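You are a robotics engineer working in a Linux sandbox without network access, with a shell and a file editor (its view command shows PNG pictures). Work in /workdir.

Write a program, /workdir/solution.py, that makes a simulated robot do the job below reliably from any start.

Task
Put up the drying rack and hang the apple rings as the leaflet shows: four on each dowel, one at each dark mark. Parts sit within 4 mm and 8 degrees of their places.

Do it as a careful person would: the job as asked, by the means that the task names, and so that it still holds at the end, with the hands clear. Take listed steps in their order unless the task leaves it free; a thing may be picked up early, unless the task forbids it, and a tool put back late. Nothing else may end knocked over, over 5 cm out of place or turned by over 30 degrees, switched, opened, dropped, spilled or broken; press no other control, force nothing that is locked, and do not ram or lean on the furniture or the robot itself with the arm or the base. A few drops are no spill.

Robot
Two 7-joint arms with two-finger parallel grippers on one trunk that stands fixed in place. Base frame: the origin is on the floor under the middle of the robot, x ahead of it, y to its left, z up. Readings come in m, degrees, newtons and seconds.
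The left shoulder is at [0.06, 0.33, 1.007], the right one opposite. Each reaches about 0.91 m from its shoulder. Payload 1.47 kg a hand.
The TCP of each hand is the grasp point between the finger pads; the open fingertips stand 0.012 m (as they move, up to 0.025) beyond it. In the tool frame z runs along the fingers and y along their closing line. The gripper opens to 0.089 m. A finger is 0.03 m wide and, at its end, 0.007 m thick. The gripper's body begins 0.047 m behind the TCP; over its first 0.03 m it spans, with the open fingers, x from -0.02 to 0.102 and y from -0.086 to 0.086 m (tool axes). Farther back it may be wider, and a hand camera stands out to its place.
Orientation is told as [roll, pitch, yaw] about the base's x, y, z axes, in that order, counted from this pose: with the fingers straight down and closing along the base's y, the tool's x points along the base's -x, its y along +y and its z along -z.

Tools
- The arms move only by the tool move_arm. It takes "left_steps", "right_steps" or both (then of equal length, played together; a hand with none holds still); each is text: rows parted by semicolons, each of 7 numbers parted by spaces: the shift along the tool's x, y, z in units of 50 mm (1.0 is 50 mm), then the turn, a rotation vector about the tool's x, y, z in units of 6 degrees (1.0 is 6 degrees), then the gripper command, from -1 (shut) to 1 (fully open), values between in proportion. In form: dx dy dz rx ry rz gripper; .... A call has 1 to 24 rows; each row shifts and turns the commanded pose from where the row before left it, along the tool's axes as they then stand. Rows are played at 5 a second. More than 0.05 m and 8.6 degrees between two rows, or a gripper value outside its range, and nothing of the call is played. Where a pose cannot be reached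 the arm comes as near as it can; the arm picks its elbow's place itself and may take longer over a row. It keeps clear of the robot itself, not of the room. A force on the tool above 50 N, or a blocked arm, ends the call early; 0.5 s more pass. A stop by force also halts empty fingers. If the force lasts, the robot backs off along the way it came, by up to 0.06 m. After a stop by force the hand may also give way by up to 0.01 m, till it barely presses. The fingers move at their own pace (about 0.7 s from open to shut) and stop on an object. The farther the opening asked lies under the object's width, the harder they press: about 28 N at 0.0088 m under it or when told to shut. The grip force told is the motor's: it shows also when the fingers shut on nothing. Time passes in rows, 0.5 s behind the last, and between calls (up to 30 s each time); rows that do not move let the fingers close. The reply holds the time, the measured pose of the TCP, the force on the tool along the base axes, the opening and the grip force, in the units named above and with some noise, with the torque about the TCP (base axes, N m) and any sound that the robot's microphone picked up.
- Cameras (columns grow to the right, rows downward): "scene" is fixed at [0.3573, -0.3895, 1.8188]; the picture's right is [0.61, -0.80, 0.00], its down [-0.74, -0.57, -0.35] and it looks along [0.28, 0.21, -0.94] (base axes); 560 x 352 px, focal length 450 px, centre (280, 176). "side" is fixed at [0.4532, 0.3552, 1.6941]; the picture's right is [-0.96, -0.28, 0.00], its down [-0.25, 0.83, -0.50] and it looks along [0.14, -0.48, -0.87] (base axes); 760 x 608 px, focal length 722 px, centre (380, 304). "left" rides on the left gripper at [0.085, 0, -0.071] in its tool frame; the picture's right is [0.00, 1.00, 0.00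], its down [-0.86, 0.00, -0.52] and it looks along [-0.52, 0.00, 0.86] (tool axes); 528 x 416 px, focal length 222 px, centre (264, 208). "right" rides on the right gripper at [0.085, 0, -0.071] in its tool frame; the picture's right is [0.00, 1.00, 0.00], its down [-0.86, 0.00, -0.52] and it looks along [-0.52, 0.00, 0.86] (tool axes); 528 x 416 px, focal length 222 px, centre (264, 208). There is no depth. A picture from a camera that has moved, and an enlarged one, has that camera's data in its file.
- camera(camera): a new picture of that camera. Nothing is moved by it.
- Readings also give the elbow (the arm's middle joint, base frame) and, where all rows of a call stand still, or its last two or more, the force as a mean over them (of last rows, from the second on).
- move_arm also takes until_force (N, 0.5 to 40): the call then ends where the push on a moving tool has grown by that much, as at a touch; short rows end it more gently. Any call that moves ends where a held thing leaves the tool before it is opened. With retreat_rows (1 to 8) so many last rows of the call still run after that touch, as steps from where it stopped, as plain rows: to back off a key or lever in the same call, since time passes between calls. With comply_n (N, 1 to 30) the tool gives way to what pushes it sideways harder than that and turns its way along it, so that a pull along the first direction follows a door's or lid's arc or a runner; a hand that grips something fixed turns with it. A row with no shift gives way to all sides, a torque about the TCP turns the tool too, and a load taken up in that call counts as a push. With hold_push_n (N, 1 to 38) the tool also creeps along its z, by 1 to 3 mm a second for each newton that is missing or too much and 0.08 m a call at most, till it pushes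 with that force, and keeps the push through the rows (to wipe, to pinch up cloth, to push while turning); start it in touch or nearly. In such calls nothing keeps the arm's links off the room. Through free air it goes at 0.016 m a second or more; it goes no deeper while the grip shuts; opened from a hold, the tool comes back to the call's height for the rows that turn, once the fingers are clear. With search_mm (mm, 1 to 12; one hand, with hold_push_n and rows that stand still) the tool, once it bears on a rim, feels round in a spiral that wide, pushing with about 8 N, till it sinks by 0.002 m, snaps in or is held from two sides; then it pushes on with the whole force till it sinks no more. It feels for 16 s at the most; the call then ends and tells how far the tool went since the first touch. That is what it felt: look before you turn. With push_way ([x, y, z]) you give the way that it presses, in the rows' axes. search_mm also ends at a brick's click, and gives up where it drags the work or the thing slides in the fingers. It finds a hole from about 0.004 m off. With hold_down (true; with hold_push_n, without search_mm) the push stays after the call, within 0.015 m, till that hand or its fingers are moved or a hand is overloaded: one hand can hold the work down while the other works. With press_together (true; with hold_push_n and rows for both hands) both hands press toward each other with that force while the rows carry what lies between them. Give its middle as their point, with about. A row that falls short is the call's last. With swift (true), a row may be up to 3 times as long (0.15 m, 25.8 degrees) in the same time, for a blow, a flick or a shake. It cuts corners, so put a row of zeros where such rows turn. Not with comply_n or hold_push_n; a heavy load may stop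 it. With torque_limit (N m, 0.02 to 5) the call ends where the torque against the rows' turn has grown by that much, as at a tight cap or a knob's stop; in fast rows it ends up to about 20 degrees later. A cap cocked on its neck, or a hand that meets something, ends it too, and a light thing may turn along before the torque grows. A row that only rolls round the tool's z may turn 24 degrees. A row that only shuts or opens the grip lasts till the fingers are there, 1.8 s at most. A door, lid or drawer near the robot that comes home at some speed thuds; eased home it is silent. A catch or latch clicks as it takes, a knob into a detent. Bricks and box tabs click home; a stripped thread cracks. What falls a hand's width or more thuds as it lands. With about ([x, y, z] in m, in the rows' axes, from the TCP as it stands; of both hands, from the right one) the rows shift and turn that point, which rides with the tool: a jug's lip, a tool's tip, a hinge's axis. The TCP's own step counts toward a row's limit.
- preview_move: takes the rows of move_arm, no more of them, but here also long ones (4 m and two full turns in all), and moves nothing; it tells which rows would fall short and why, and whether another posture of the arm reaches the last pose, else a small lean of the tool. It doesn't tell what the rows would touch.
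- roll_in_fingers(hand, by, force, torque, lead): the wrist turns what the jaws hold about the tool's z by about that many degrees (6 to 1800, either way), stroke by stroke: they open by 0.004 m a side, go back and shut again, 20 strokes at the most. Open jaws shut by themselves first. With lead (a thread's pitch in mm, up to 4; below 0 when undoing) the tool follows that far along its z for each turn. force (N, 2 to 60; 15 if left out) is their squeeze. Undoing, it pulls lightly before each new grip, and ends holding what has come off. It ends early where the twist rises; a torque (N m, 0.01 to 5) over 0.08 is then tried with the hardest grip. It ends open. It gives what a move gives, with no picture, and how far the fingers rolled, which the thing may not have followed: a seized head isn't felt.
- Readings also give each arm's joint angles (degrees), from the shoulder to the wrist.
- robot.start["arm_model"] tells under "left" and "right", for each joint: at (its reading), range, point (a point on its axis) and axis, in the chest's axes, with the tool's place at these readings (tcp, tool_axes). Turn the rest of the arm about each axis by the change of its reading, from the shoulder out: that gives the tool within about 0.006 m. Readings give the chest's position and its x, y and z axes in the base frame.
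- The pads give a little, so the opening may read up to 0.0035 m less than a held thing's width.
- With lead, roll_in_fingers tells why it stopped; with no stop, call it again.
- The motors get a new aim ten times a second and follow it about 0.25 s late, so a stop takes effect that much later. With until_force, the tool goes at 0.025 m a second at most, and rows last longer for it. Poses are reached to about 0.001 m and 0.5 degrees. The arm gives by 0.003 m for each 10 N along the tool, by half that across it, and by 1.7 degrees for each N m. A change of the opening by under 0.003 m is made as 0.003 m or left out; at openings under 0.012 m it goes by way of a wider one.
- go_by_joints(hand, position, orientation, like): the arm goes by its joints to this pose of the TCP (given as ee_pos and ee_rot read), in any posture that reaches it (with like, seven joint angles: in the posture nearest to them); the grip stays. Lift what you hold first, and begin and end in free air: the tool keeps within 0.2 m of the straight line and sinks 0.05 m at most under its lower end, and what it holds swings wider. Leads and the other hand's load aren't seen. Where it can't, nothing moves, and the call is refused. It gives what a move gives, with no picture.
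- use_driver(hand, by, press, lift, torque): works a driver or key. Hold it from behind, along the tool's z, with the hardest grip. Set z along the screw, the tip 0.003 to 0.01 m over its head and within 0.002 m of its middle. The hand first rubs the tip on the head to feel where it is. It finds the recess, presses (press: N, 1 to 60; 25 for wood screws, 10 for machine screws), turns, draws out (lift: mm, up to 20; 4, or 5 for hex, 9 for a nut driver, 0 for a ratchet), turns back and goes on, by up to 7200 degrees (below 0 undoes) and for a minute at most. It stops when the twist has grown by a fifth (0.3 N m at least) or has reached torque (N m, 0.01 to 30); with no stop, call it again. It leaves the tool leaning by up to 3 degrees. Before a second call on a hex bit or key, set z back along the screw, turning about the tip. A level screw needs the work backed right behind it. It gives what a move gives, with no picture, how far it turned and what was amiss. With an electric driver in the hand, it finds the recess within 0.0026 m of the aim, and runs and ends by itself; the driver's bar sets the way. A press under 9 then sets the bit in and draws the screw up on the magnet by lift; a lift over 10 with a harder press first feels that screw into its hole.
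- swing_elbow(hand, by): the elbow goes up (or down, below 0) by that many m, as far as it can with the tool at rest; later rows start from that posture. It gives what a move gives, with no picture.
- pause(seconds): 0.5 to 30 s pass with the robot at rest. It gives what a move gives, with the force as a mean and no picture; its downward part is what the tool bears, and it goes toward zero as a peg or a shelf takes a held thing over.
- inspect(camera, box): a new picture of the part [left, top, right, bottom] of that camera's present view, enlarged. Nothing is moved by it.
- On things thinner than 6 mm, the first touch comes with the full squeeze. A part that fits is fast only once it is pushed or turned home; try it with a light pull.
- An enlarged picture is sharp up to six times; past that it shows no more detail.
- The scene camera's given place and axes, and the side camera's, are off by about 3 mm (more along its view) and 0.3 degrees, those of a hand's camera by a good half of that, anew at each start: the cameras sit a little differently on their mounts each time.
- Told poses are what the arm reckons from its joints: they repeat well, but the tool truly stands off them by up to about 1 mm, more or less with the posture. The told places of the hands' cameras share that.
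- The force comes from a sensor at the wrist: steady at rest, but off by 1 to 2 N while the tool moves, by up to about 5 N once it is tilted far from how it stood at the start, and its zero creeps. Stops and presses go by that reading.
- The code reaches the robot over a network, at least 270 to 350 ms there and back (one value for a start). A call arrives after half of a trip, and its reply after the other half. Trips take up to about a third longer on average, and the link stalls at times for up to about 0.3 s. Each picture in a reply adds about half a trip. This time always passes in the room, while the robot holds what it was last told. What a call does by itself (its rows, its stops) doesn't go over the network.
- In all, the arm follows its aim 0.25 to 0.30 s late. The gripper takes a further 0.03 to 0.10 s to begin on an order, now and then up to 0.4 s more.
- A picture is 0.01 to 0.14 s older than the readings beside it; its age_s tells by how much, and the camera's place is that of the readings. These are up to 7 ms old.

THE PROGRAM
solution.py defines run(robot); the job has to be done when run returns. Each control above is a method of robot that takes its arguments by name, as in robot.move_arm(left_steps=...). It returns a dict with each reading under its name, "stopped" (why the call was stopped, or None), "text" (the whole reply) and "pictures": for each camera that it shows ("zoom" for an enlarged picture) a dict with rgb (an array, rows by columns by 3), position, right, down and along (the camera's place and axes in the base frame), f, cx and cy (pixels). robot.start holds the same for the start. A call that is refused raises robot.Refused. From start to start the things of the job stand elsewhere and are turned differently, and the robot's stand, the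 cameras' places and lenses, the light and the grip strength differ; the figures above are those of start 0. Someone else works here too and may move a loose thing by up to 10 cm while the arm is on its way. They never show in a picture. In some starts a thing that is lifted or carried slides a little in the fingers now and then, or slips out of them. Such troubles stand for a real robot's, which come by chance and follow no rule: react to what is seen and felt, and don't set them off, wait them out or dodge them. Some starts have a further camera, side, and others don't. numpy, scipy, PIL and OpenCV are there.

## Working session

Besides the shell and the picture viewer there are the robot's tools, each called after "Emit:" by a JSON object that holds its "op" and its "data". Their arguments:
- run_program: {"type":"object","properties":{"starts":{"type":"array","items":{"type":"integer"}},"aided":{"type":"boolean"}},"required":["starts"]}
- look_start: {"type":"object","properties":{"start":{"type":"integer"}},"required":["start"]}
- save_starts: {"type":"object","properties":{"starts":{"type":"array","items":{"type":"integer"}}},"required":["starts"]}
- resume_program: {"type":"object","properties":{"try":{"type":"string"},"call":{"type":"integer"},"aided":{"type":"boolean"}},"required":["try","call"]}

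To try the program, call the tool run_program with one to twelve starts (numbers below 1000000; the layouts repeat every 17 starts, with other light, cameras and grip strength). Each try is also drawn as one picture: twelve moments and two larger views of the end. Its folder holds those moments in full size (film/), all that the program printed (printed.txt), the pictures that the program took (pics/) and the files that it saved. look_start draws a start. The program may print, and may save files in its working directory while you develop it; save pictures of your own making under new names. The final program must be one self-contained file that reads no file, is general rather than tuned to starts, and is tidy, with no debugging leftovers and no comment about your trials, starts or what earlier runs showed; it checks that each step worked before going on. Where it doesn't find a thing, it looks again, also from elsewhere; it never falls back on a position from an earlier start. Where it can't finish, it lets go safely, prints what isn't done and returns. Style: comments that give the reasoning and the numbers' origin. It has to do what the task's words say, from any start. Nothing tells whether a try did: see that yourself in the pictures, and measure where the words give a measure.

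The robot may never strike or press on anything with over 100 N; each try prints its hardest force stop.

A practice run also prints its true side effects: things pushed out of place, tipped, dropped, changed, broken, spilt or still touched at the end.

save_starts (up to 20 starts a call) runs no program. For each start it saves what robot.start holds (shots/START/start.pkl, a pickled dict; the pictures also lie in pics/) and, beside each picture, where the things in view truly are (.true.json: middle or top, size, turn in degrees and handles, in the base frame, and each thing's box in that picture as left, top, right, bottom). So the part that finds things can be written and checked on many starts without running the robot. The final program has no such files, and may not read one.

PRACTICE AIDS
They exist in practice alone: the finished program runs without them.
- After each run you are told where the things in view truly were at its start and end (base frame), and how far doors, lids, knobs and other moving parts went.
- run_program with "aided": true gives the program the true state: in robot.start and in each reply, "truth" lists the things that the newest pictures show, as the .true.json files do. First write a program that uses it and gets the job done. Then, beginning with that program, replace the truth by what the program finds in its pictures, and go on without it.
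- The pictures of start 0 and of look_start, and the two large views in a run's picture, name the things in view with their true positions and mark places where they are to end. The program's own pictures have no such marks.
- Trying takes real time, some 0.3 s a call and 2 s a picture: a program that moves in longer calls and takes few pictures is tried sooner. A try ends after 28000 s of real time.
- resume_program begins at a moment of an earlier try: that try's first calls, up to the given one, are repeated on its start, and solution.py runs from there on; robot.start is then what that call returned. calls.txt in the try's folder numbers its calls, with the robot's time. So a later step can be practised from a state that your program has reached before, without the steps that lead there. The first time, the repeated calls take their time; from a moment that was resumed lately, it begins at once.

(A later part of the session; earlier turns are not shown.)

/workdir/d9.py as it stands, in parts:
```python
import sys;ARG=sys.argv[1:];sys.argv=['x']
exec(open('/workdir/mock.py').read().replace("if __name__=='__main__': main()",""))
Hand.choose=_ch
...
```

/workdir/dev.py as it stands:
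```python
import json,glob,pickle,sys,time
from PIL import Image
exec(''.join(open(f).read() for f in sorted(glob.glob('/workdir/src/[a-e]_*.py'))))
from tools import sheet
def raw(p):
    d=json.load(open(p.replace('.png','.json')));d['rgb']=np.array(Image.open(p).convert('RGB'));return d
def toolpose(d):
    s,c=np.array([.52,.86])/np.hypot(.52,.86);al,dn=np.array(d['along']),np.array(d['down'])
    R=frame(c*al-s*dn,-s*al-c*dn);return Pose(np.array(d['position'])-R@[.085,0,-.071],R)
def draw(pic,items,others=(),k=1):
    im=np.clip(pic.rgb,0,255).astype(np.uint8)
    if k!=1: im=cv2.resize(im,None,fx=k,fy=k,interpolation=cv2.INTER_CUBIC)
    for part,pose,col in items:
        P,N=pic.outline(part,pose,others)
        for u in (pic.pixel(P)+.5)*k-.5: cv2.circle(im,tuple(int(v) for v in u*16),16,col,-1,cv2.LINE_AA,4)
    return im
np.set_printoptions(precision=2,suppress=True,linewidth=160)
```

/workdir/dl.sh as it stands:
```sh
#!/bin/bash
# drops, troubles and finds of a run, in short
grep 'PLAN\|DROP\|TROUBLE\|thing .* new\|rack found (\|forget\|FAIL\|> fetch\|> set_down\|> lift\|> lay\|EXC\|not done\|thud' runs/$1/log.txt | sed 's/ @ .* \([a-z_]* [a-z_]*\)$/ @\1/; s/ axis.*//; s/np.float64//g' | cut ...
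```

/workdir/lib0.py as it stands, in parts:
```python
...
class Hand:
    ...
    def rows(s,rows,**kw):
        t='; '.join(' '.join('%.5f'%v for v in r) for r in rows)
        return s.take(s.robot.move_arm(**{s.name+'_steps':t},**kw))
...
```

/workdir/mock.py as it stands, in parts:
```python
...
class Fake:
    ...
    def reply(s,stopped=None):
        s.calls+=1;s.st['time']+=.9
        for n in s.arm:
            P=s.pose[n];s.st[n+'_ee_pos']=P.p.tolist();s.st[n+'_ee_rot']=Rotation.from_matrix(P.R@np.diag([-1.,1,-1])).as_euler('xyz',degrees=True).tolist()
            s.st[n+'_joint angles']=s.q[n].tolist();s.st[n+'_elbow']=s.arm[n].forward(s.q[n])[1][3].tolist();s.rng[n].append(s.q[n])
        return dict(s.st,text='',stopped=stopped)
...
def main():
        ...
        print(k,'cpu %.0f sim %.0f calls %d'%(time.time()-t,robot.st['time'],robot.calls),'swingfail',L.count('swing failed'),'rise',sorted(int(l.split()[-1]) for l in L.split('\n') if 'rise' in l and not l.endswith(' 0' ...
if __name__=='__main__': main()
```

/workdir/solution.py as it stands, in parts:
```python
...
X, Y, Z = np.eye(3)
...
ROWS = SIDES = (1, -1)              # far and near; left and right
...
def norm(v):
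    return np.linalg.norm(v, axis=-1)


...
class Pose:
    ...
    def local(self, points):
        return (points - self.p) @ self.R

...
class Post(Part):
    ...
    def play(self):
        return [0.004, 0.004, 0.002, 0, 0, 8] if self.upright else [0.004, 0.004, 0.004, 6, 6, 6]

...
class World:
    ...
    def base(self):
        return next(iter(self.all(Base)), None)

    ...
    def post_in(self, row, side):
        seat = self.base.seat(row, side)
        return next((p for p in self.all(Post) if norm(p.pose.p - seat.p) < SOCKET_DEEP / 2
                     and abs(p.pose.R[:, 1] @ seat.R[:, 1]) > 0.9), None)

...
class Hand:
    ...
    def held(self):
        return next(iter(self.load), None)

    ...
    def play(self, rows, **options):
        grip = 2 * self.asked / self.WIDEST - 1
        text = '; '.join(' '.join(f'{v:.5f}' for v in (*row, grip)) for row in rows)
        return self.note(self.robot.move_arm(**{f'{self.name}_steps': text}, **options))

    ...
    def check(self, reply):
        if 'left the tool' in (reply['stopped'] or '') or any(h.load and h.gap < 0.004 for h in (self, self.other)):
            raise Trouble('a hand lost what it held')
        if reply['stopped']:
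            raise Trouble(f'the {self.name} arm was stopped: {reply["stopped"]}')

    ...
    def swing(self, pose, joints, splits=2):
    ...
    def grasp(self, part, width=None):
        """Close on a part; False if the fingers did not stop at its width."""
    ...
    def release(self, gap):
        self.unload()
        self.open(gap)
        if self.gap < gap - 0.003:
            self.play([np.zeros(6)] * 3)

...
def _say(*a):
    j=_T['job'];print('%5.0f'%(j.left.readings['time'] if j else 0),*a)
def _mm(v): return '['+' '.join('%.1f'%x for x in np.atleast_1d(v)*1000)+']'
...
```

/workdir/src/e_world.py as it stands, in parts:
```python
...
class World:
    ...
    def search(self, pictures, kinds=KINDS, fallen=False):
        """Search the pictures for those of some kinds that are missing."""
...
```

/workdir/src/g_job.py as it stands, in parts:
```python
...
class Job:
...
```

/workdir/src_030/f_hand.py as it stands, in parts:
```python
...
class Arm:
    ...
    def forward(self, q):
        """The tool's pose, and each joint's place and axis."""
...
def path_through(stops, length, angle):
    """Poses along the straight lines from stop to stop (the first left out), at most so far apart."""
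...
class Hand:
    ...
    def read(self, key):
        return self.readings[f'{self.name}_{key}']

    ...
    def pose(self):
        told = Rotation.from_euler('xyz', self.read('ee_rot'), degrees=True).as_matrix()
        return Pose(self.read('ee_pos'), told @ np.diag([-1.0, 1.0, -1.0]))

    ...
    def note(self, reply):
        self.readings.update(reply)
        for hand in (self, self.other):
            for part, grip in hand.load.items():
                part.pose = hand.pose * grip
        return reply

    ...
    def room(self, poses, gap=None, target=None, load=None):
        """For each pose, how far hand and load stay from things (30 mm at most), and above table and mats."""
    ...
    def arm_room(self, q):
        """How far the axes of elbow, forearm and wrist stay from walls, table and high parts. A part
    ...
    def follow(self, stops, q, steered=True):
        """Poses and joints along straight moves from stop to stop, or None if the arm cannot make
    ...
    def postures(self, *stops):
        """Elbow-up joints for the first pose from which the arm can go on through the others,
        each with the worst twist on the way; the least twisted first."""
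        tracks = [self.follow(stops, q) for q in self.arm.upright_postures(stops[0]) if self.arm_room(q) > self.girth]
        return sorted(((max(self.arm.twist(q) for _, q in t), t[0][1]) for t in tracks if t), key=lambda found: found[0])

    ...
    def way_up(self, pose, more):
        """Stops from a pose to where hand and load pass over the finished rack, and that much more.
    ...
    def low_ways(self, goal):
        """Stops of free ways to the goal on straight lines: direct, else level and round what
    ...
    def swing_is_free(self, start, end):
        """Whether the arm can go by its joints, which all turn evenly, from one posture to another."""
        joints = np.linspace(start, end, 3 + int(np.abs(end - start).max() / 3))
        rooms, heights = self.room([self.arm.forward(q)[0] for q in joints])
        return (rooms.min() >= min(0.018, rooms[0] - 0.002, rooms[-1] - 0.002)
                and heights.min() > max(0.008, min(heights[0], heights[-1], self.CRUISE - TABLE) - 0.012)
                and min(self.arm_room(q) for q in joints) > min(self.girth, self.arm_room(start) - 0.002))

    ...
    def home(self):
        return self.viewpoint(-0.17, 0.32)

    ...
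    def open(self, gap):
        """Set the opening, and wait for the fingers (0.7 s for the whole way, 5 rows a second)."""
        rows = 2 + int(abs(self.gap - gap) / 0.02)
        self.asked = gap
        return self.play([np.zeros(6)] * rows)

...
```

```bash
cd /workdir && tail -1 /tmp/bash_jobs.1000/c4776dc8f6a2/stdout; echo; cat > d10.py <<'E'
import sys;ARG=sys.argv[1:];sys.argv=['x']
exec(open('/workdir/mock.py').read().replace("if __name__=='__main__': main()",""))
np.set_printoptions(precision=3,suppress=True,linewidth=170)
k=3;robot=Fake(k);job=Job(robot);w=job.world;w.search([])
for h in job.hands:
    robot.q[h.name]=h.postures(h.home)[0][1];robot.pose[h.name]=h.arm.forward(robot.q[h.name])[0]
robot.q['right']=np.array([-15.2,64.5,-11.9,49.5,55.7,92.6,56.6]);robot.pose['right']=job.right.arm.forward(robot.q['right'])[0]
job.left.note(robot.reply());h=job.right;print(h.pose.p,h.pose.R,h.room([h.pose]),h.arm_room(h.joints),h.home.p)
for more in (0,.03,.06,.1,.15):
    up=h.way_up(h.pose,more);down=h.way_up(h.home,more)[::-1];t=h.follow(up,h.joints,steered=False);print(more,bool(t),h.room(path_through(up,.015,5))[0].min(),[(e.round(),t and h.swing_is_free(t[-1][1],e)) for _,e in h.postures(*down)])
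print([ (len(way),bool(h.follow(way,h.joints,steered=False)),bool(h.follow(way,h.joints))) for way in itertools.islice(h.low_ways(h.home),4)])
E
python d10.py
```

```text
0 cpu 15 sim 249 fetch 2 ok|1 cpu 16 sim 295 fetch 2 ok|2 cpu 17 sim 244 fetch 2 ok|3 cpu 29 sim 292 fetch 3 ok|4 cpu 20 sim 241 fetch 2 ok|5 cpu 20 sim 275 fetch 2 ok|6 cpu 30 sim 295 fetch 3 ok|7 cpu 28 sim 309 fetch 2 ok|8 cpu 25 sim 287 fetch 3 ok|9 cpu 46 sim 260 fetch 2 ok|10 cpu 33 sim 279 fetch 2 ok|11 cpu 42 sim 349 fetch 4 ok TROUBLE the left hand has no free way @ set_post pick make_way travel|12 cpu 32 sim 292 fetch 3 ok|13 cpu 26 sim 228 fetch 2 ok|14 cpu 34 sim 383 fetch 3 ok|15 cpu 48 sim 280 fetch 3 ok|16 cpu 28 sim 331 fetch 4 ok|
[ 0.716 -0.385  0.831] [[-0.001 -1.     0.001]
 [-0.643  0.001  0.766]
 [-0.766  0.    -0.643]] (array([0.026], dtype=float32), array([0.048])) 0.0820000022649765 [ 0.556 -0.42   1.03 ]
0 False 0.026 [(array([-10., -16.,  -2., 137.,  14.,  25., -23.]), None), (array([ -11.,    5.,   -6.,  101., -164.,  -41.,  154.]), None)]
0.03 False 0.026 [(array([-10., -18.,  -2., 134.,  13.,  30., -21.]), None), (array([ -11.,    5.,   -6.,   96., -166.,  -46.,  157.]), None)]
0.06 False 0.026 [(array([-11., -19.,  -1., 130.,  11.,  35., -19.]), None), (array([ -11.,    6.,   -6.,   91., -167.,  -50.,  159.]), None)]
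0.1 False 0.026 [(array([-11., -19.,  -1., 124.,  10.,  42., -18.]), None)]
0.15 False 0.026 [(array([-12., -19.,  -1., 115.,   9.,  50., -17.]), None), (array([  -7.,   11.,  -10.,   68., -168.,  -67.,  162.]), None)]
[(2, True, True), (4, False, False), (5, False, False), (5, False, False)]
```

```bash
cd /workdir && cat > inj/z_inject_posts.py <<'E'

def _inject(robot):
    g=np.random.default_rng(int(abs(robot.start['pictures']['left']['position'][1])*1e5)+int(robot.start['pictures']['left']['rgb'].sum()%1000))
    far=lambda:g.uniform(.012,.05) if g.random()<.4 else g.uniform(.05,.26)
    plan={int(g.integers(2)):far(),2+int(g.integers(2)):far()}
    _say('PLAN',plan)
    left={};grasp,play,swing,release=Hand.grasp,Hand.play,Hand.swing,Hand.release
    def drop(h):
        left.pop(h.name,None);asked=h.asked
        a=g.uniform(0,6.28);t=g.uniform(8,22);v=np.array([np.cos(a),np.sin(a),0])@h.pose.R*t/18
        play(h,[np.r_[0,0,0,v]]*3)
        _say('DROP',_mm(h.held.pose.p),'base',_mm(h.world.base.pose.local(h.held.pose.p)),'tilt %d'%t)
        h.asked=h.gap+.03;play(h,[np.zeros(6)]*6);play(h,[np.r_[Z@h.pose.R*.25,0,0,0]]*2);h.asked=asked
        return play(h,[np.zeros(6)]*5)
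    def g2(h,part,width=None):
        ok=grasp(h,part,width);w=h.world;n=sum(bool(w.post_in(r,s)) for r in ROWS for s in SIDES)
        if ok and n in plan: left[h.name]=plan.pop(n)
        return ok
    def p2(h,rows,**k):
        if h.name in left and h.load and not k:
            d=np.cumsum([norm(r[:3])*.05 for r in rows])
            if d[-1]>left[h.name]:
                play(h,rows[:int(np.argmax(d>left[h.name]))+1]);return dict(drop(h),stopped='the held thing left the tool')
            left[h.name]-=d[-1]
        return play(h,rows,**k)
    def s2(h,pose,*a):
        d=norm(h.pose.p-pose.p);ok=swing(h,pose,*a)
        if h.name in left and h.load:
            left[h.name]-=d
            if left[h.name]<0: h.check(dict(drop(h),stopped='the held thing left the tool'))
        return ok
    def r2(h,gap):
        left.pop(h.name,None);return release(h,gap)
    Hand.grasp,Hand.play,Hand.swing,Hand.release=g2,p2,s2,r2
    def done(j,*a): j.checked=True;j.world.faults=lambda:[]
    Job.work_on_row=done
E
cat > build.sh <<'E'
#!/bin/bash
# ./build.sh final | ./build.sh [inj/file.py]
cd /workdir
if [ "$1" = final ]; then cat src/[a-y]_*.py > solution.py; else cat src/[a-z]_*.py $1 > solution.py; fi
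python -m py_compile solution.py && wc -l solution.py
E
./build.sh inj/z_inject_posts.py
```

```text
2340 solution.py
```

Emit:
{"op": "run_program", "data": {"starts": [85,86,87,88,89,90,91,92,93,94], "aided": true}}

```text
start 85: the program ran to its end; ended at 952 s after 472 calls; force stops 0; side effects: ar post2 on the floor; picture: runs/031_start85/film.png
truly, at the start (base frame, m): drying rack base middle [0.724, -0.151, 0.76], turned -91.0 degrees; forked post middle [0.556, 0.164, 0.793], turned -115.0 degrees; forked post middle [0.563, 0.091, 0.793], turned -80.0 degrees; forked post middle [0.573, -0.338, 0.793], turned -98.0 degrees; forked post middle [0.554, -0.383, 0.793], turned -68.0 degrees; wooden dowel middle [0.564, -0.121, 0.768], turned -87.0 degrees; apple ring middle [0.646, 0.199, 0.76], turned -86.0 degrees; apple ring middle [0.643, 0.067, 0.76], turned -61.0 degrees; apple ring middle [0.814, 0.162, 0.758], turned -103.0 degrees; apple ring middle [0.756, 0.072, 0.76], turned -90.0 degrees; wooden dowel middle [0.608, -0.119, 0.768], turned -87.0 degrees; apple ring middle [0.644, -0.404, 0.76], turned -86.0 degrees; apple ring middle [0.627, -0.545, 0.759], turned 53.0 degrees; apple ring middle [0.75, -0.375, 0.76], turned 108.0 degrees; apple ring middle [0.731, -0.515, 0.76], turned 143.0 degrees; door middle [-0.05, -0.722, 0.999], turned to 0.0 degrees (shut 0.0, open 100.0)
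truly, at the end (base frame, m): drying rack base middle [0.725, -0.152, 0.76], turned -91.0 degrees; forked post middle [0.765, -0.047, 0.798], turned -91.0 degrees; forked post middle [0.215, 0.209, 0.009], turned -26.0 degrees; forked post middle [0.689, -0.046, 0.798], turned -91.0 degrees; forked post middle [0.761, -0.257, 0.799], turned -91.0 degrees; wooden dowel middle [0.564, -0.121, 0.768], turned -87.0 degrees; apple ring middle [0.646, 0.199, 0.76], turned -86.0 degrees; apple ring middle [0.643, 0.067, 0.76], turned -61.0 degrees; apple ring middle [0.814, 0.162, 0.758], turned -103.0 degrees; apple ring middle [0.756, 0.072, 0.76], turned -90.0 degrees; wooden dowel middle [0.608, -0.119, 0.768], turned -87.0 degrees; apple ring middle [0.644, -0.404, 0.76], turned -86.0 degrees; apple ring middle [0.627, -0.545, 0.759], turned 53.0 degrees; apple ring middle [0.75, -0.375, 0.76], turned 108.0 degrees; apple ring middle [0.731, -0.515, 0.76], turned 143.0 degrees; small blue board middle [0.692, -0.446, 0.753], turned -86.0 degrees
truly, parts that move: door turns from 0 (shut) to 100 (open) degrees: 0 at the start, 0 to 0 on the way, 0 at the end; white tart box lid flap turns from 90 (shut) to 0 (open) degrees: 0 at the start, 0 to 0 on the way, 0 at the end
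7 TROUBLE no post can be taken @ attempt step set_post give_up
  835 TROUBLE no post can be taken @ attempt step set_post give_up
  938 TROUBLE no post can be taken @ attempt step set_post give_up
not done: the far dowel is not in its forks; a near post is missing; the near dowel is not in its forks

start 86: the program ran to its end; ended at 508 s after 266 calls; force stops 0; side effects: none; picture: runs/031_start86/film.png
truly, at the start (base frame, m): drying rack base middle [0.723, -0.055, 0.76], turned -90.0 degrees; forked post middle [0.531, 0.135, 0.793], turned -66.0 degrees; forked post middle [0.538, 0.079, 0.793], turned -108.0 degrees; forked post middle [0.566, -0.262, 0.793], turned -93.0 degrees; forked post middle [0.531, -0.286, 0.793], turned -77.0 degrees; wooden dowel middle [0.548, -0.075, 0.768], turned -97.0 degrees; apple ring middle [0.665, 0.306, 0.759], turned 99.0 degrees; apple ring middle [0.657, 0.178, 0.76], turned 82.0 degrees; apple ring middle [0.925, 0.257, 0.754], turned -155.0 degrees; apple ring middle [0.76, 0.144, 0.76], turned -101.0 degrees; wooden dowel middle [0.592, -0.08, 0.768], turned -97.0 degrees; apple ring middle [0.649, -0.289, 0.76], turned -41.0 degrees; apple ring middle [0.636, -0.39, 0.76], turned -70.0 degrees; apple ring middle [0.764, -0.294, 0.76], turned -92.0 degrees; apple ring middle [0.788, -0.372, 0.76], turned 9.0 degrees; dowel rest middle [0.569, -0.077, 0.759], turned -97.0 degrees
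truly, at the end (base frame, m): drying rack base middle [0.72, -0.055, 0.76], turned -88.0 degrees; forked post middle [0.755, 0.051, 0.798], turned -88.0 degrees; forked post middle [0.679, 0.048, 0.798], turned -88.0 degrees; forked post middle [0.762, -0.159, 0.798], turned -88.0 degrees; forked post middle [0.686, -0.161, 0.799], turned -90.0 degrees; wooden dowel middle [0.548, -0.074, 0.768], turned -97.0 degrees; apple ring middle [0.665, 0.306, 0.759], turned 99.0 degrees; apple ring middle [0.657, 0.178, 0.76], turned 82.0 degrees; apple ring middle [0.925, 0.257, 0.754], turned -155.0 degrees; apple ring middle [0.76, 0.144, 0.76], turned -101.0 degrees; wooden dowel middle [0.592, -0.08, 0.768], turned -97.0 degrees; apple ring middle [0.649, -0.289, 0.76], turned -41.0 degrees; apple ring middle [0.636, -0.39, 0.76], turned -70.0 degrees; apple ring middle [0.764, -0.294, 0.76], turned -92.0 degrees; apple ring middle [0.788, -0.372, 0.76], turned 9.0 degrees; small blue board middle [0.718, -0.337, 0.753], turned -92.0 degrees
truly, parts that move: white tart box lid flap turns from 90 (shut) to 0 (open) degrees: 0 at the start, 0 to 0 on the way, 0 at the end
   66 TROUBLE a hand lost what it held @ travel go_low move check
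  329 TROUBLE a hand lost what it held @ travel go_low move check

start 87: the program ran to its end; ended at 904 s after 452 calls; force stops 0; side effects: none; picture: runs/031_start87/film.png
truly, at the start (base frame, m): drying rack base middle [0.716, -0.035, 0.76], turned -91.0 degrees; forked post middle [0.548, 0.199, 0.793], turned -58.0 degrees; forked post middle [0.542, 0.156, 0.793], turned -70.0 degrees; forked post middle [0.536, -0.186, 0.793], turned -94.0 degrees; forked post middle [0.536, -0.281, 0.793], turned -72.0 degrees; wooden dowel middle [0.555, -0.005, 0.768], turned -90.0 degrees; apple ring middle [0.638, 0.297, 0.76], turned -56.0 degrees; apple ring middle [0.66, 0.203, 0.76], turned -97.0 degrees; apple ring middle [0.823, 0.266, 0.758], turned 98.0 degrees; apple ring middle [0.748, 0.192, 0.76], turned -97.0 degrees; wooden dowel middle [0.599, -0.004, 0.768], turned -90.0 degrees; apple ring middle [0.663, -0.272, 0.76], turned -72.0 degrees; apple ring middle [0.645, -0.386, 0.76], turned -80.0 degrees; apple ring middle [0.774, -0.278, 0.76], turned -65.0 degrees; apple ring middle [0.75, -0.415, 0.76], turned -164.0 degrees; dowel rest middle [0.577, -0.004, 0.759], turned -90.0 degrees
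truly, at the end (base frame, m): drying rack base middle [0.717, -0.035, 0.76], turned -91.0 degrees; forked post middle [0.757, 0.069, 0.798], turned -90.0 degrees; forked post middle [0.224, 0.033, 0.055], turned -173.0 degrees; forked post middle [0.68, 0.07, 0.798], turned -90.0 degrees; forked post middle [0.754, -0.141, 0.798], turned -91.0 degrees; wooden dowel middle [0.555, -0.005, 0.768], turned -90.0 degrees; apple ring middle [0.638, 0.297, 0.76], turned -56.0 degrees; apple ring middle [0.66, 0.203, 0.76], turned -97.0 degrees; apple ring middle [0.823, 0.266, 0.758], turned 98.0 degrees; apple ring middle [0.748, 0.192, 0.76], turned -97.0 degrees; wooden dowel middle [0.599, -0.004, 0.768], turned -90.0 degrees; apple ring middle [0.663, -0.272, 0.76], turned -72.0 degrees; apple ring middle [0.645, -0.386, 0.76], turned -80.0 degrees; apple ring middle [0.774, -0.278, 0.76], turned -65.0 degrees; apple ring middle [0.75, -0.415, 0.76], turned -164.0 degrees; small blue board middle [0.71, -0.338, 0.753], turned -83.0 degrees
4 TROUBLE no post can be taken @ attempt step set_post give_up
  786 TROUBLE no post can be taken @ attempt step set_post give_up
  890 TROUBLE no post can be taken @ attempt step set_post give_up
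not done: the far dowel is not in its forks; a near post is missing; the near dowel is not in its forks

start 88: the program ran to its end; ended at 903 s after 468 calls; force stops 0; side effects: ar post1 on the floor; picture: runs/031_start88/film.png
truly, at the start (base frame, m): drying rack base middle [0.727, -0.106, 0.76], turned -84.0 degrees; forked post middle [0.523, 0.082, 0.793], turned -80.0 degrees; forked post middle [0.575, 0.064, 0.793], turned -61.0 degrees; forked post middle [0.584, -0.323, 0.793], turned -107.0 degrees; forked post middle [0.564, -0.267, 0.793], turned -125.0 degrees; wooden dowel middle [0.556, -0.104, 0.768], turned -96.0 degrees; apple ring middle [0.654, 0.207, 0.76], turned -79.0 degrees; apple ring middle [0.65, 0.117, 0.76], turned 84.0 degrees; apple ring middle [0.781, 0.267, 0.76], turned 29.0 degrees; apple ring middle [0.758, 0.136, 0.76], turned -79.0 degrees; wooden dowel middle [0.6, -0.108, 0.768], turned -96.0 degrees; apple ring middle [0.655, -0.334, 0.76], turned -53.0 degrees; apple ring middle [0.705, -0.432, 0.76], turned -164.0 degrees; apple ring middle [0.755, -0.302, 0.76], turned -89.0 degrees; apple ring middle [0.916, -0.425, 0.754], turned -8.0 degrees; dowel rest middle [0.577, -0.106, 0.759], turned -96.0 degrees
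truly, at the end (base frame, m): drying rack base middle [0.727, -0.106, 0.76], turned -84.0 degrees; forked post middle [0.474, 0.269, 0.009], turned 65.0 degrees; forked post middle [0.754, 0.002, 0.798], turned -84.0 degrees; forked post middle [0.777, -0.206, 0.798], turned -85.0 degrees; forked post middle [0.678, -0.006, 0.798], turned -84.0 degrees; wooden dowel middle [0.556, -0.104, 0.768], turned -96.0 degrees; apple ring middle [0.654, 0.207, 0.76], turned -79.0 degrees; apple ring middle [0.65, 0.117, 0.76], turned 84.0 degrees; apple ring middle [0.781, 0.267, 0.76], turned 29.0 degrees; apple ring middle [0.758, 0.136, 0.76], turned -79.0 degrees; wooden dowel middle [0.6, -0.108, 0.768], turned -96.0 degrees; apple ring middle [0.655, -0.334, 0.76], turned -53.0 degrees; apple ring middle [0.705, -0.432, 0.76], turned -164.0 degrees; apple ring middle [0.755, -0.302, 0.76], turned -89.0 degrees; apple ring middle [0.916, -0.425, 0.754], turned -8.0 degrees; small blue board middle [0.706, 0.172, 0.753], turned -79.0 degrees
7 TROUBLE no post can be taken @ attempt step set_post give_up
  788 TROUBLE no post can be taken @ attempt step set_post give_up
  891 TROUBLE no post can be taken @ attempt step set_post give_up
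not done: the far dowel is not in its forks; a near post is missing; the near dowel is not in its forks

start 89: the program ran to its end; ended at 425 s after 230 calls; force stops 0; side effects: none; picture: runs/031_start89/film.png
truly, at the start (base frame, m): drying rack base middle [0.722, -0.052, 0.76], turned -88.0 degrees; forked post middle [0.551, 0.205, 0.793], turned -111.0 degrees; forked post middle [0.55, 0.164, 0.793], turned -82.0 degrees; forked post middle [0.542, -0.241, 0.793], turned -60.0 degrees; forked post middle [0.578, -0.337, 0.793], turned -108.0 degrees; wooden dowel middle [0.55, -0.037, 0.768], turned -89.0 degrees; apple ring middle [0.645, 0.326, 0.76], turned 79.0 degrees; apple ring middle [0.649, 0.201, 0.76], turned -103.0 degrees; apple ring middle [0.757, 0.294, 0.76], turned 20.0 degrees; apple ring middle [0.738, 0.156, 0.76], turned 86.0 degrees; wooden dowel middle [0.594, -0.036, 0.768], turned -89.0 degrees; apple ring middle [0.657, -0.249, 0.76], turned -87.0 degrees; apple ring middle [0.598, -0.437, 0.754], turned -22.0 degrees; apple ring middle [0.746, -0.244, 0.76], turned -87.0 degrees; apple ring middle [0.827, -0.406, 0.754], turned -21.0 degrees; white tart box right back ear middle [0.562, 0.708, 0.751], turned to 0.0 degrees (shut 90.0, open 0.0)
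truly, at the end (base frame, m): drying rack base middle [0.721, -0.052, 0.76], turned -88.0 degrees; forked post middle [0.755, 0.055, 0.798], turned -88.0 degrees; forked post middle [0.679, 0.052, 0.798], turned -88.0 degrees; forked post middle [0.763, -0.155, 0.798], turned -88.0 degrees; forked post middle [0.687, -0.158, 0.798], turned -88.0 degrees; wooden dowel middle [0.55, -0.037, 0.768], turned -89.0 degrees; apple ring middle [0.645, 0.326, 0.76], turned 79.0 degrees; apple ring middle [0.652, 0.202, 0.76], turned -105.0 degrees; apple ring middle [0.757, 0.294, 0.76], turned 20.0 degrees; apple ring middle [0.738, 0.156, 0.76], turned 86.0 degrees; wooden dowel middle [0.594, -0.036, 0.768], turned -89.0 degrees; apple ring middle [0.657, -0.249, 0.76], turned -87.0 degrees; apple ring middle [0.598, -0.437, 0.754], turned -22.0 degrees; apple ring middle [0.746, -0.244, 0.76], turned -87.0 degrees; apple ring middle [0.827, -0.406, 0.754], turned -21.0 degrees; small blue board middle [0.704, -0.291, 0.753], turned -87.0 degrees
truly, parts that move: white tart box right back ear turns from 90 (shut) to 0 (open) degrees: 0 at the start, 0 to 0 on the way, 0 at the end
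  107 TROUBLE a hand lost what it held @ travel go_low move check
  268 TROUBLE a hand lost what it held @ travel go_low move check

start 90: the program ran to its end; ended at 603 s after 345 calls; force stops 0; side effects: none; picture: runs/031_start90/film.png
truly, at the start (base frame, m): drying rack base middle [0.737, -0.09, 0.76], turned -88.0 degrees; forked post middle [0.538, 0.174, 0.793], turned -115.0 degrees; forked post middle [0.545, 0.098, 0.793], turned -102.0 degrees; forked post middle [0.547, -0.265, 0.793], turned -97.0 degrees; forked post middle [0.565, -0.365, 0.793], turned -69.0 degrees; wooden dowel middle [0.567, -0.09, 0.768], turned -86.0 degrees; apple ring middle [0.643, 0.235, 0.76], turned -158.0 degrees; apple ring middle [0.656, 0.118, 0.76], turned -46.0 degrees; apple ring middle [0.79, 0.284, 0.759], turned 18.0 degrees; apple ring middle [0.76, 0.193, 0.76], turned 6.0 degrees; wooden dowel middle [0.611, -0.086, 0.768], turned -86.0 degrees; apple ring middle [0.626, -0.301, 0.76], turned -89.0 degrees; apple ring middle [0.656, -0.462, 0.76], turned -108.0 degrees; apple ring middle [0.745, -0.307, 0.76], turned -79.0 degrees; apple ring middle [0.795, -0.43, 0.76], turned -29.0 degrees; dowel rest middle [0.588, -0.088, 0.759], turned -86.0 degrees
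truly, at the end (base frame, m): drying rack base middle [0.737, -0.091, 0.76], turned -88.0 degrees; forked post middle [0.72, 0.06, 0.771], turned -88.0 degrees; forked post middle [0.772, 0.015, 0.798], turned -88.0 degrees; forked post middle [0.696, 0.013, 0.798], turned -88.0 degrees; forked post middle [0.778, -0.195, 0.798], turned -88.0 degrees; wooden dowel middle [0.567, -0.09, 0.768], turned -86.0 degrees; apple ring middle [0.643, 0.235, 0.76], turned -158.0 degrees; apple ring middle [0.656, 0.118, 0.76], turned -46.0 degrees; apple ring middle [0.79, 0.284, 0.759], turned 18.0 degrees; apple ring middle [0.76, 0.193, 0.76], turned 6.0 degrees; wooden dowel middle [0.611, -0.086, 0.768], turned -86.0 degrees; apple ring middle [0.626, -0.301, 0.76], turned -89.0 degrees; apple ring middle [0.656, -0.462, 0.76], turned -108.0 degrees; apple ring middle [0.745, -0.307, 0.76], turned -79.0 degrees; apple ring middle [0.795, -0.43, 0.76], turned -29.0 degrees; small blue board middle [0.71, -0.36, 0.753], turned -79.0 degrees
2 TROUBLE no post can be taken @ attempt step set_post give_up
  582 TROUBLE no post can be taken @ attempt step set_post give_up
  602 TROUBLE no post can be taken @ attempt step set_post give_up
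not done: the far dowel is not in its forks; a near post is missing; the near dowel is not in its forks

start 91: the program ran to its end; ended at 538 s after 293 calls; force stops 0; side effects: none; picture: runs/031_start91/film.png
truly, at the start (base frame, m): drying rack base middle [0.724, -0.144, 0.76], turned -86.0 degrees; forked post middle [0.525, 0.143, 0.793], turned -99.0 degrees; forked post middle [0.545, 0.069, 0.793], turned -92.0 degrees; forked post middle [0.526, -0.342, 0.793], turned -92.0 degrees; forked post middle [0.53, -0.422, 0.793], turned -96.0 degrees; wooden dowel middle [0.531, -0.133, 0.768], turned -90.0 degrees; apple ring middle [0.635, 0.185, 0.76], turned -24.0 degrees; apple ring middle [0.638, 0.092, 0.76], turned -61.0 degrees; apple ring middle [0.811, 0.194, 0.759], turned -144.0 degrees; apple ring middle [0.781, 0.087, 0.76], turned 137.0 degrees; wooden dowel middle [0.575, -0.133, 0.768], turned -90.0 degrees; apple ring middle [0.684, -0.425, 0.76], turned -169.0 degrees; apple ring middle [0.696, -0.526, 0.758], turned 32.0 degrees; apple ring middle [0.74, -0.349, 0.76], turned -72.0 degrees; apple ring middle [0.808, -0.437, 0.76], turned 75.0 degrees; dowel rest middle [0.552, -0.133, 0.759], turned -90.0 degrees
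truly, at the end (base frame, m): drying rack base middle [0.724, -0.144, 0.76], turned -85.0 degrees; forked post middle [0.678, -0.043, 0.798], turned -85.0 degrees; forked post middle [0.753, -0.036, 0.798], turned -85.0 degrees; forked post middle [0.695, -0.251, 0.798], turned 95.0 degrees; forked post middle [0.771, -0.245, 0.798], turned -85.0 degrees; wooden dowel middle [0.531, -0.133, 0.768], turned -90.0 degrees; apple ring middle [0.635, 0.185, 0.76], turned -24.0 degrees; apple ring middle [0.638, 0.092, 0.76], turned -61.0 degrees; apple ring middle [0.811, 0.194, 0.759], turned -144.0 degrees; apple ring middle [0.781, 0.087, 0.76], turned 137.0 degrees; wooden dowel middle [0.575, -0.133, 0.768], turned -90.0 degrees; apple ring middle [0.684, -0.425, 0.76], turned -169.0 degrees; apple ring middle [0.696, -0.526, 0.758], turned 32.0 degrees; apple ring middle [0.74, -0.349, 0.76], turned -72.0 degrees; apple ring middle [0.808, -0.437, 0.76], turned 75.0 degrees; small blue board middle [0.711, -0.405, 0.753], turned -72.0 degrees
truly, parts that move: white tart box lid flap turns from 90 (shut) to 0 (open) degrees: 0 at the start, 0 to 0 on the way, 0 at the end
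   70 TROUBLE a hand lost what it held @ set_post insert move check
  266 TROUBLE a hand lost what it held @ travel go_low move check
  348 TROUBLE a hand lost what it held @ approach go_low swing check

start 92: the program ran to its end; ended at 1059 s after 513 calls; force stops 0; side effects: none; picture: runs/031_start92/film.png
truly, at the start (base frame, m): drying rack base middle [0.723, -0.147, 0.76], turned -88.0 degrees; forked post middle [0.521, 0.075, 0.793], turned -85.0 degrees; forked post middle [0.562, 0.027, 0.793], turned -72.0 degrees; forked post middle [0.545, -0.313, 0.793], turned -107.0 degrees; forked post middle [0.536, -0.436, 0.793], turned -103.0 degrees; wooden dowel middle [0.556, -0.156, 0.768], turned -96.0 degrees; apple ring middle [0.637, 0.154, 0.76], turned 12.0 degrees; apple ring middle [0.648, 0.063, 0.76], turned 4.0 degrees; apple ring middle [0.716, 0.185, 0.76], turned -10.0 degrees; apple ring middle [0.775, 0.073, 0.76], turned 82.0 degrees; wooden dowel middle [0.6, -0.161, 0.768], turned -96.0 degrees; apple ring middle [0.643, -0.37, 0.76], turned 106.0 degrees; apple ring middle [0.624, -0.496, 0.76], turned 135.0 degrees; apple ring middle [0.76, -0.39, 0.76], turned -22.0 degrees; apple ring middle [0.78, -0.528, 0.759], turned 135.0 degrees; small blue board middle [0.705, 0.099, 0.753], turned -85.0 degrees
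truly, at the end (base frame, m): drying rack base middle [0.723, -0.147, 0.76], turned -88.0 degrees; forked post middle [0.758, -0.041, 0.798], turned -88.0 degrees; forked post middle [0.829, -0.054, 0.759], turned 85.0 degrees; forked post middle [0.682, -0.043, 0.798], turned -89.0 degrees; forked post middle [0.764, -0.251, 0.798], turned -88.0 degrees; wooden dowel middle [0.556, -0.156, 0.768], turned -96.0 degrees; apple ring middle [0.637, 0.154, 0.76], turned 12.0 degrees; apple ring middle [0.648, 0.063, 0.76], turned 4.0 degrees; apple ring middle [0.716, 0.185, 0.76], turned -10.0 degrees; apple ring middle [0.775, 0.073, 0.76], turned 82.0 degrees; wooden dowel middle [0.6, -0.161, 0.768], turned -96.0 degrees; apple ring middle [0.645, -0.369, 0.76], turned 105.0 degrees; apple ring middle [0.624, -0.496, 0.76], turned 135.0 degrees; apple ring middle [0.76, -0.39, 0.76], turned -22.0 degrees; apple ring middle [0.78, -0.528, 0.759], turned 135.0 degrees; small blue board middle [0.693, -0.437, 0.753], turned -85.0 degrees
truly, parts that move: white tart box lid flap turns from 90 (shut) to 0 (open) degrees: 0 at the start, 0 to 0 on the way, 0 at the end
5 TROUBLE no post can be taken @ attempt step set_post give_up
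  945 TROUBLE no post can be taken @ attempt step set_post give_up
 1047 TROUBLE no post can be taken @ attempt step set_post give_up
not done: the far dowel is not in its forks; a near post is missing; the near dowel is not in its forks

start 93: the program ran to its end; ended at 465 s after 264 calls; force stops 0; side effects: none; picture: runs/031_start93/film.png
truly, at the start (base frame, m): drying rack base middle [0.717, -0.043, 0.76], turned -86.0 degrees; forked post middle [0.523, 0.173, 0.793], turned -82.0 degrees; forked post middle [0.576, 0.131, 0.793], turned -69.0 degrees; forked post middle [0.555, -0.203, 0.793], turned -75.0 degrees; forked post middle [0.586, -0.376, 0.793], turned -113.0 degrees; wooden dowel middle [0.543, -0.036, 0.768], turned -101.0 degrees; apple ring middle [0.63, 0.235, 0.76], turned -179.0 degrees; apple ring middle [0.64, 0.158, 0.76], turned -100.0 degrees; apple ring middle [0.764, 0.251, 0.76], turned -87.0 degrees; apple ring middle [0.769, 0.162, 0.76], turned -87.0 degrees; wooden dowel middle [0.586, -0.044, 0.768], turned -101.0 degrees; apple ring middle [0.622, -0.265, 0.759], turned 94.0 degrees; apple ring middle [0.639, -0.461, 0.754], turned 70.0 degrees; apple ring middle [0.788, -0.237, 0.76], turned 29.0 degrees; apple ring middle [0.74, -0.46, 0.754], turned 165.0 degrees; small blue board middle [0.717, -0.3, 0.753], turned -90.0 degrees
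truly, at the end (base frame, m): drying rack base middle [0.717, -0.043, 0.76], turned -86.0 degrees; forked post middle [0.747, 0.064, 0.798], turned -86.0 degrees; forked post middle [0.672, 0.059, 0.798], turned -86.0 degrees; forked post middle [0.762, -0.145, 0.798], turned -86.0 degrees; forked post middle [0.686, -0.15, 0.798], turned -86.0 degrees; wooden dowel middle [0.543, -0.036, 0.768], turned -101.0 degrees; apple ring middle [0.63, 0.235, 0.76], turned -179.0 degrees; apple ring middle [0.64, 0.158, 0.76], turned -100.0 degrees; apple ring middle [0.764, 0.251, 0.76], turned -87.0 degrees; apple ring middle [0.769, 0.162, 0.76], turned -87.0 degrees; wooden dowel middle [0.586, -0.044, 0.768], turned -101.0 degrees; apple ring middle [0.622, -0.266, 0.759], turned 95.0 degrees; apple ring middle [0.639, -0.461, 0.754], turned 70.0 degrees; apple ring middle [0.788, -0.237, 0.76], turned 29.0 degrees; apple ring middle [0.74, -0.46, 0.754], turned 165.0 degrees; small blue board middle [0.717, -0.3, 0.753], turned -90.0 degrees
truly, parts that move: white tart box right lid wing turns from 90 (shut) to 0 (open) degrees: 0 at the start, 0 to 0 on the way, 0 at the end
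   66 TROUBLE a hand lost what it held @ travel go_low move check
  342 TROUBLE a hand lost what it held @ travel go_low move check

start 94: the program ran to its end; ended at 406 s after 230 calls; force stops 0; side effects: none; picture: runs/031_start94/film.png
truly, at the start (base frame, m): drying rack base middle [0.717, -0.038, 0.76], turned -88.0 degrees; forked post middle [0.586, 0.186, 0.793], turned -68.0 degrees; forked post middle [0.536, 0.081, 0.793], turned -77.0 degrees; forked post middle [0.553, -0.27, 0.793], turned -76.0 degrees; forked post middle [0.553, -0.345, 0.793], turned -82.0 degrees; wooden dowel middle [0.551, -0.095, 0.768], turned -79.0 degrees; apple ring middle [0.581, 0.335, 0.754], turned -66.0 degrees; apple ring middle [0.664, 0.181, 0.76], turned -88.0 degrees; apple ring middle [0.733, 0.317, 0.76], turned -103.0 degrees; apple ring middle [0.753, 0.185, 0.76], turned -88.0 degrees; wooden dowel middle [0.594, -0.087, 0.768], turned -79.0 degrees; apple ring middle [0.646, -0.295, 0.76], turned -83.0 degrees; apple ring middle [0.624, -0.422, 0.76], turned 154.0 degrees; apple ring middle [0.734, -0.284, 0.76], turned -83.0 degrees; apple ring middle [0.893, -0.354, 0.754], turned 161.0 degrees; dowel rest middle [0.572, -0.091, 0.759], turned -79.0 degrees
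truly, at the end (base frame, m): drying rack base middle [0.717, -0.038, 0.76], turned -88.0 degrees; forked post middle [0.752, 0.068, 0.798], turned -88.0 degrees; forked post middle [0.676, 0.066, 0.798], turned -88.0 degrees; forked post middle [0.682, -0.144, 0.798], turned -89.0 degrees; forked post middle [0.758, -0.141, 0.798], turned -88.0 degrees; wooden dowel middle [0.551, -0.095, 0.768], turned -79.0 degrees; apple ring middle [0.581, 0.335, 0.754], turned -66.0 degrees; apple ring middle [0.664, 0.181, 0.76], turned -88.0 degrees; apple ring middle [0.733, 0.317, 0.76], turned -103.0 degrees; apple ring middle [0.753, 0.185, 0.76], turned -88.0 degrees; wooden dowel middle [0.594, -0.087, 0.768], turned -79.0 degrees; apple ring middle [0.647, -0.296, 0.76], turned -82.0 degrees; apple ring middle [0.624, -0.422, 0.76], turned 154.0 degrees; apple ring middle [0.734, -0.284, 0.76], turned -83.0 degrees; apple ring middle [0.893, -0.354, 0.754], turned 161.0 degrees; small blue board middle [0.695, -0.334, 0.753], turned -83.0 degrees
   62 TROUBLE a hand lost what it held @ travel go_low move check
  242 TROUBLE a hand lost what it held @ travel go_low move check
```

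```bash
cd /workdir; for s in 85 87 88 90 92; do echo "== $s"; W=125 ./dl.sh 031_start$s 60 | awk '/no post can/{n++} n<1' | grep -v "forget\|PLAN" | cut -c1-125; done; for s in 86 89 91 93 94; do grep -h "DROP" runs/031_start$s/log.txt | cut -c1-80; done
```

```text
== 85
   57 DROP [559.5 97.1 814.2] base [-166.6 246.1 54.2] tilt 9
   57 ! left heard: thud, thud
   64 TROUBLE a hand lost what it held @move check
  212 > fetch left Post[554.4 -383.0 793.0] Post[572.0 -338.1 793.0]
  243 > set_down left 1
== 87
   56 DROP [542.5 148.6 823.6] base [-175.5 181.8 63.6] tilt 8
   56 ! left heard: thud
   63 TROUBLE a hand lost what it held @move check
== 88
   56 DROP [539.1 82.1 826.1] base [-164.7 207.8 66.1] tilt 17
   56 ! left heard: thud, thud
   62 TROUBLE a hand lost what it held @move check
== 90
   99 DROP [677.8 9.9 823.8] base [-55.1 104.0 63.8] tilt 10
  104 TROUBLE a hand lost what it held @go_low check
  131     thing Post new [718.9 58.0 764.9] z [0.7 0.7 0.1] err [-1.1 -2.0 -6.1] -88.0 104
  149   m8 look_from_both_sides s Post FAIL 0.33 183 moved [2.0 0.6 1.6] 7.3 err [0.8 -1.4 -4.5] true -88.0 104
  149 TROUBLE a fallen post is not where it seemed @set_post look_from_both_sides
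  179     thing Post new [720.4 59.8 764.0] z [0.7 0.7 0.0] err [0.4 -0.2 -7.0] -88.0 104
  198   m11 look_from_both_sides s Post FAIL 0.33 189 moved [-0.3 -0.5 3.5] 8.1 err [0.1 -0.8 -3.6] true -88.0 104
  198 TROUBLE a fallen post is not where it seemed @set_post look_from_both_sides
== 92
   67 DROP [748.6 -47.1 818.0] base [29.6 99.3 58.0] tilt 10
   73 TROUBLE a hand lost what it held @move check
  101     thing Post new [827.5 -53.2 759.0] z [0.1 1.0 0.0] err [-1.5 0.8 0.0] 85.0 90
  118 > fetch left Post[826.0 -53.9 764.6]
  180 > fetch left Post[824.6 -55.0 764.6]
  251 > fetch right Post[825.1 -53.3 763.0]
  289 DROP [572.0 -395.5 823.4] base [-155.7 -244.8 63.4] tilt 10
  295 TROUBLE a hand lost what it held @move check
  327     thing Post new [644.3 -419.5 765.0] z [-1.0 -0.1 0.0] err [-0.7 1.5 0.0] -87.0 90
  352 > fetch right Post[825.5 -53.2 762.6] Post[642.6 -419.2 766.1]
  402 > set_down right -1
  430 > fetch right Post[825.3 -52.4 764.0]
  485 > fetch right Post[824.9 -53.3 763.1]
   60 DROP [591.7 83.7 824.8] base [-129.5 139.2 64.8] tilt 20
  323 DROP [543.5 -286.3 825.0] base [-181.5 -229.8 65.0] tilt 15
  101 DROP [540.5 172.7 825.3] base [-174.6 228.6 65.3] tilt 20
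  262 DROP [685.5 -194.6 826.3] base [-39.4 -141.2 66.3] tilt 21
   64 DROP [745.4 -47.4 823.6] base [29.4 94.2 63.6] tilt 18
  260 DROP [675.9 -287.4 823.2] base [-58.2 -139.1 63.2] tilt 15
   60 DROP [695.8 67.0 823.7] base [-13.2 112.1 63.7] tilt 11
  336 DROP [643.1 -231.7 825.6] base [-84.9 -183.2 65.6] tilt 19
   56 DROP [712.8 64.1 827.0] base [-1.6 101.3 67.0] tilt 19
  235 DROP [598.4 -223.0 826.4] base [-122.5 -181.9 66.4] tilt 21
```

```bash
cd /workdir && for r in 028_start61 028_start62; do grep -h "forget ('Post\|thing Post new\|TROUBLE a hand\|thud" runs/$r/log.txt | head -4 | cut -c1-130; done; echo; W=125 ./dl.sh 031_start91 30 | tail -14; python fits.py 031_start90:8
```

```text
   59   forget ('Post', '[608.9 0.3 822.8]') recover
   85     thing Post new [527.4 11.8 759.0] z [1.0 0.1 -0.0] err [-1.6 -0.2 0.0] -84.0 90
  117   forget ('Post', '[617.0 41.2 823.1]') recover
  139     thing Post new [576.9 75.3 793.0] z [0.0 0.0 1.0] err [-0.1 0.3 -1.0] -64.0 0
  161   forget ('Post', '[616.3 -239.2 823.6]') recover
  191     thing Post new [575.4 -235.3 759.0] z [0.0 -1.0 -0.0] err [0.4 -0.3 0.0] -89.0 90

  100     thing Post new [693.9 -47.2 779.0] z [-0.6 0.8 0.0] err [-2.1 0.8 0.0] 80.0 90
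  117 > fetch left Post[695.8 -48.6 779.2]
  140 > set_down left 1
  260 DROP [675.9 -287.4 823.2] base [-58.2 -139.1 63.2] tilt 15
  266 TROUBLE a hand lost what it held @move check
  268   forget ('Post', '[675.9 -286.8 848.4]') recover
  295     thing Post new [621.8 -300.5 759.0] z [-1.0 -0.1 0.0] err [-1.2 0.5 0.0] -87.0 90
  309 > fetch right Post[621.2 -299.9 758.7]
  327 > set_down right -1
  348 TROUBLE a hand lost what it held @swing check
  349   forget ('Post', '[584.1 -337.1 796.6]') recover
  386     thing Post new [588.8 -356.6 762.0] z [-0.1 -1.0 -0.0] err [-2.2 0.4 0.0] -2.0 90
  404 > fetch right Post[589.1 -356.4 759.6]
  428 > set_down right -1
```

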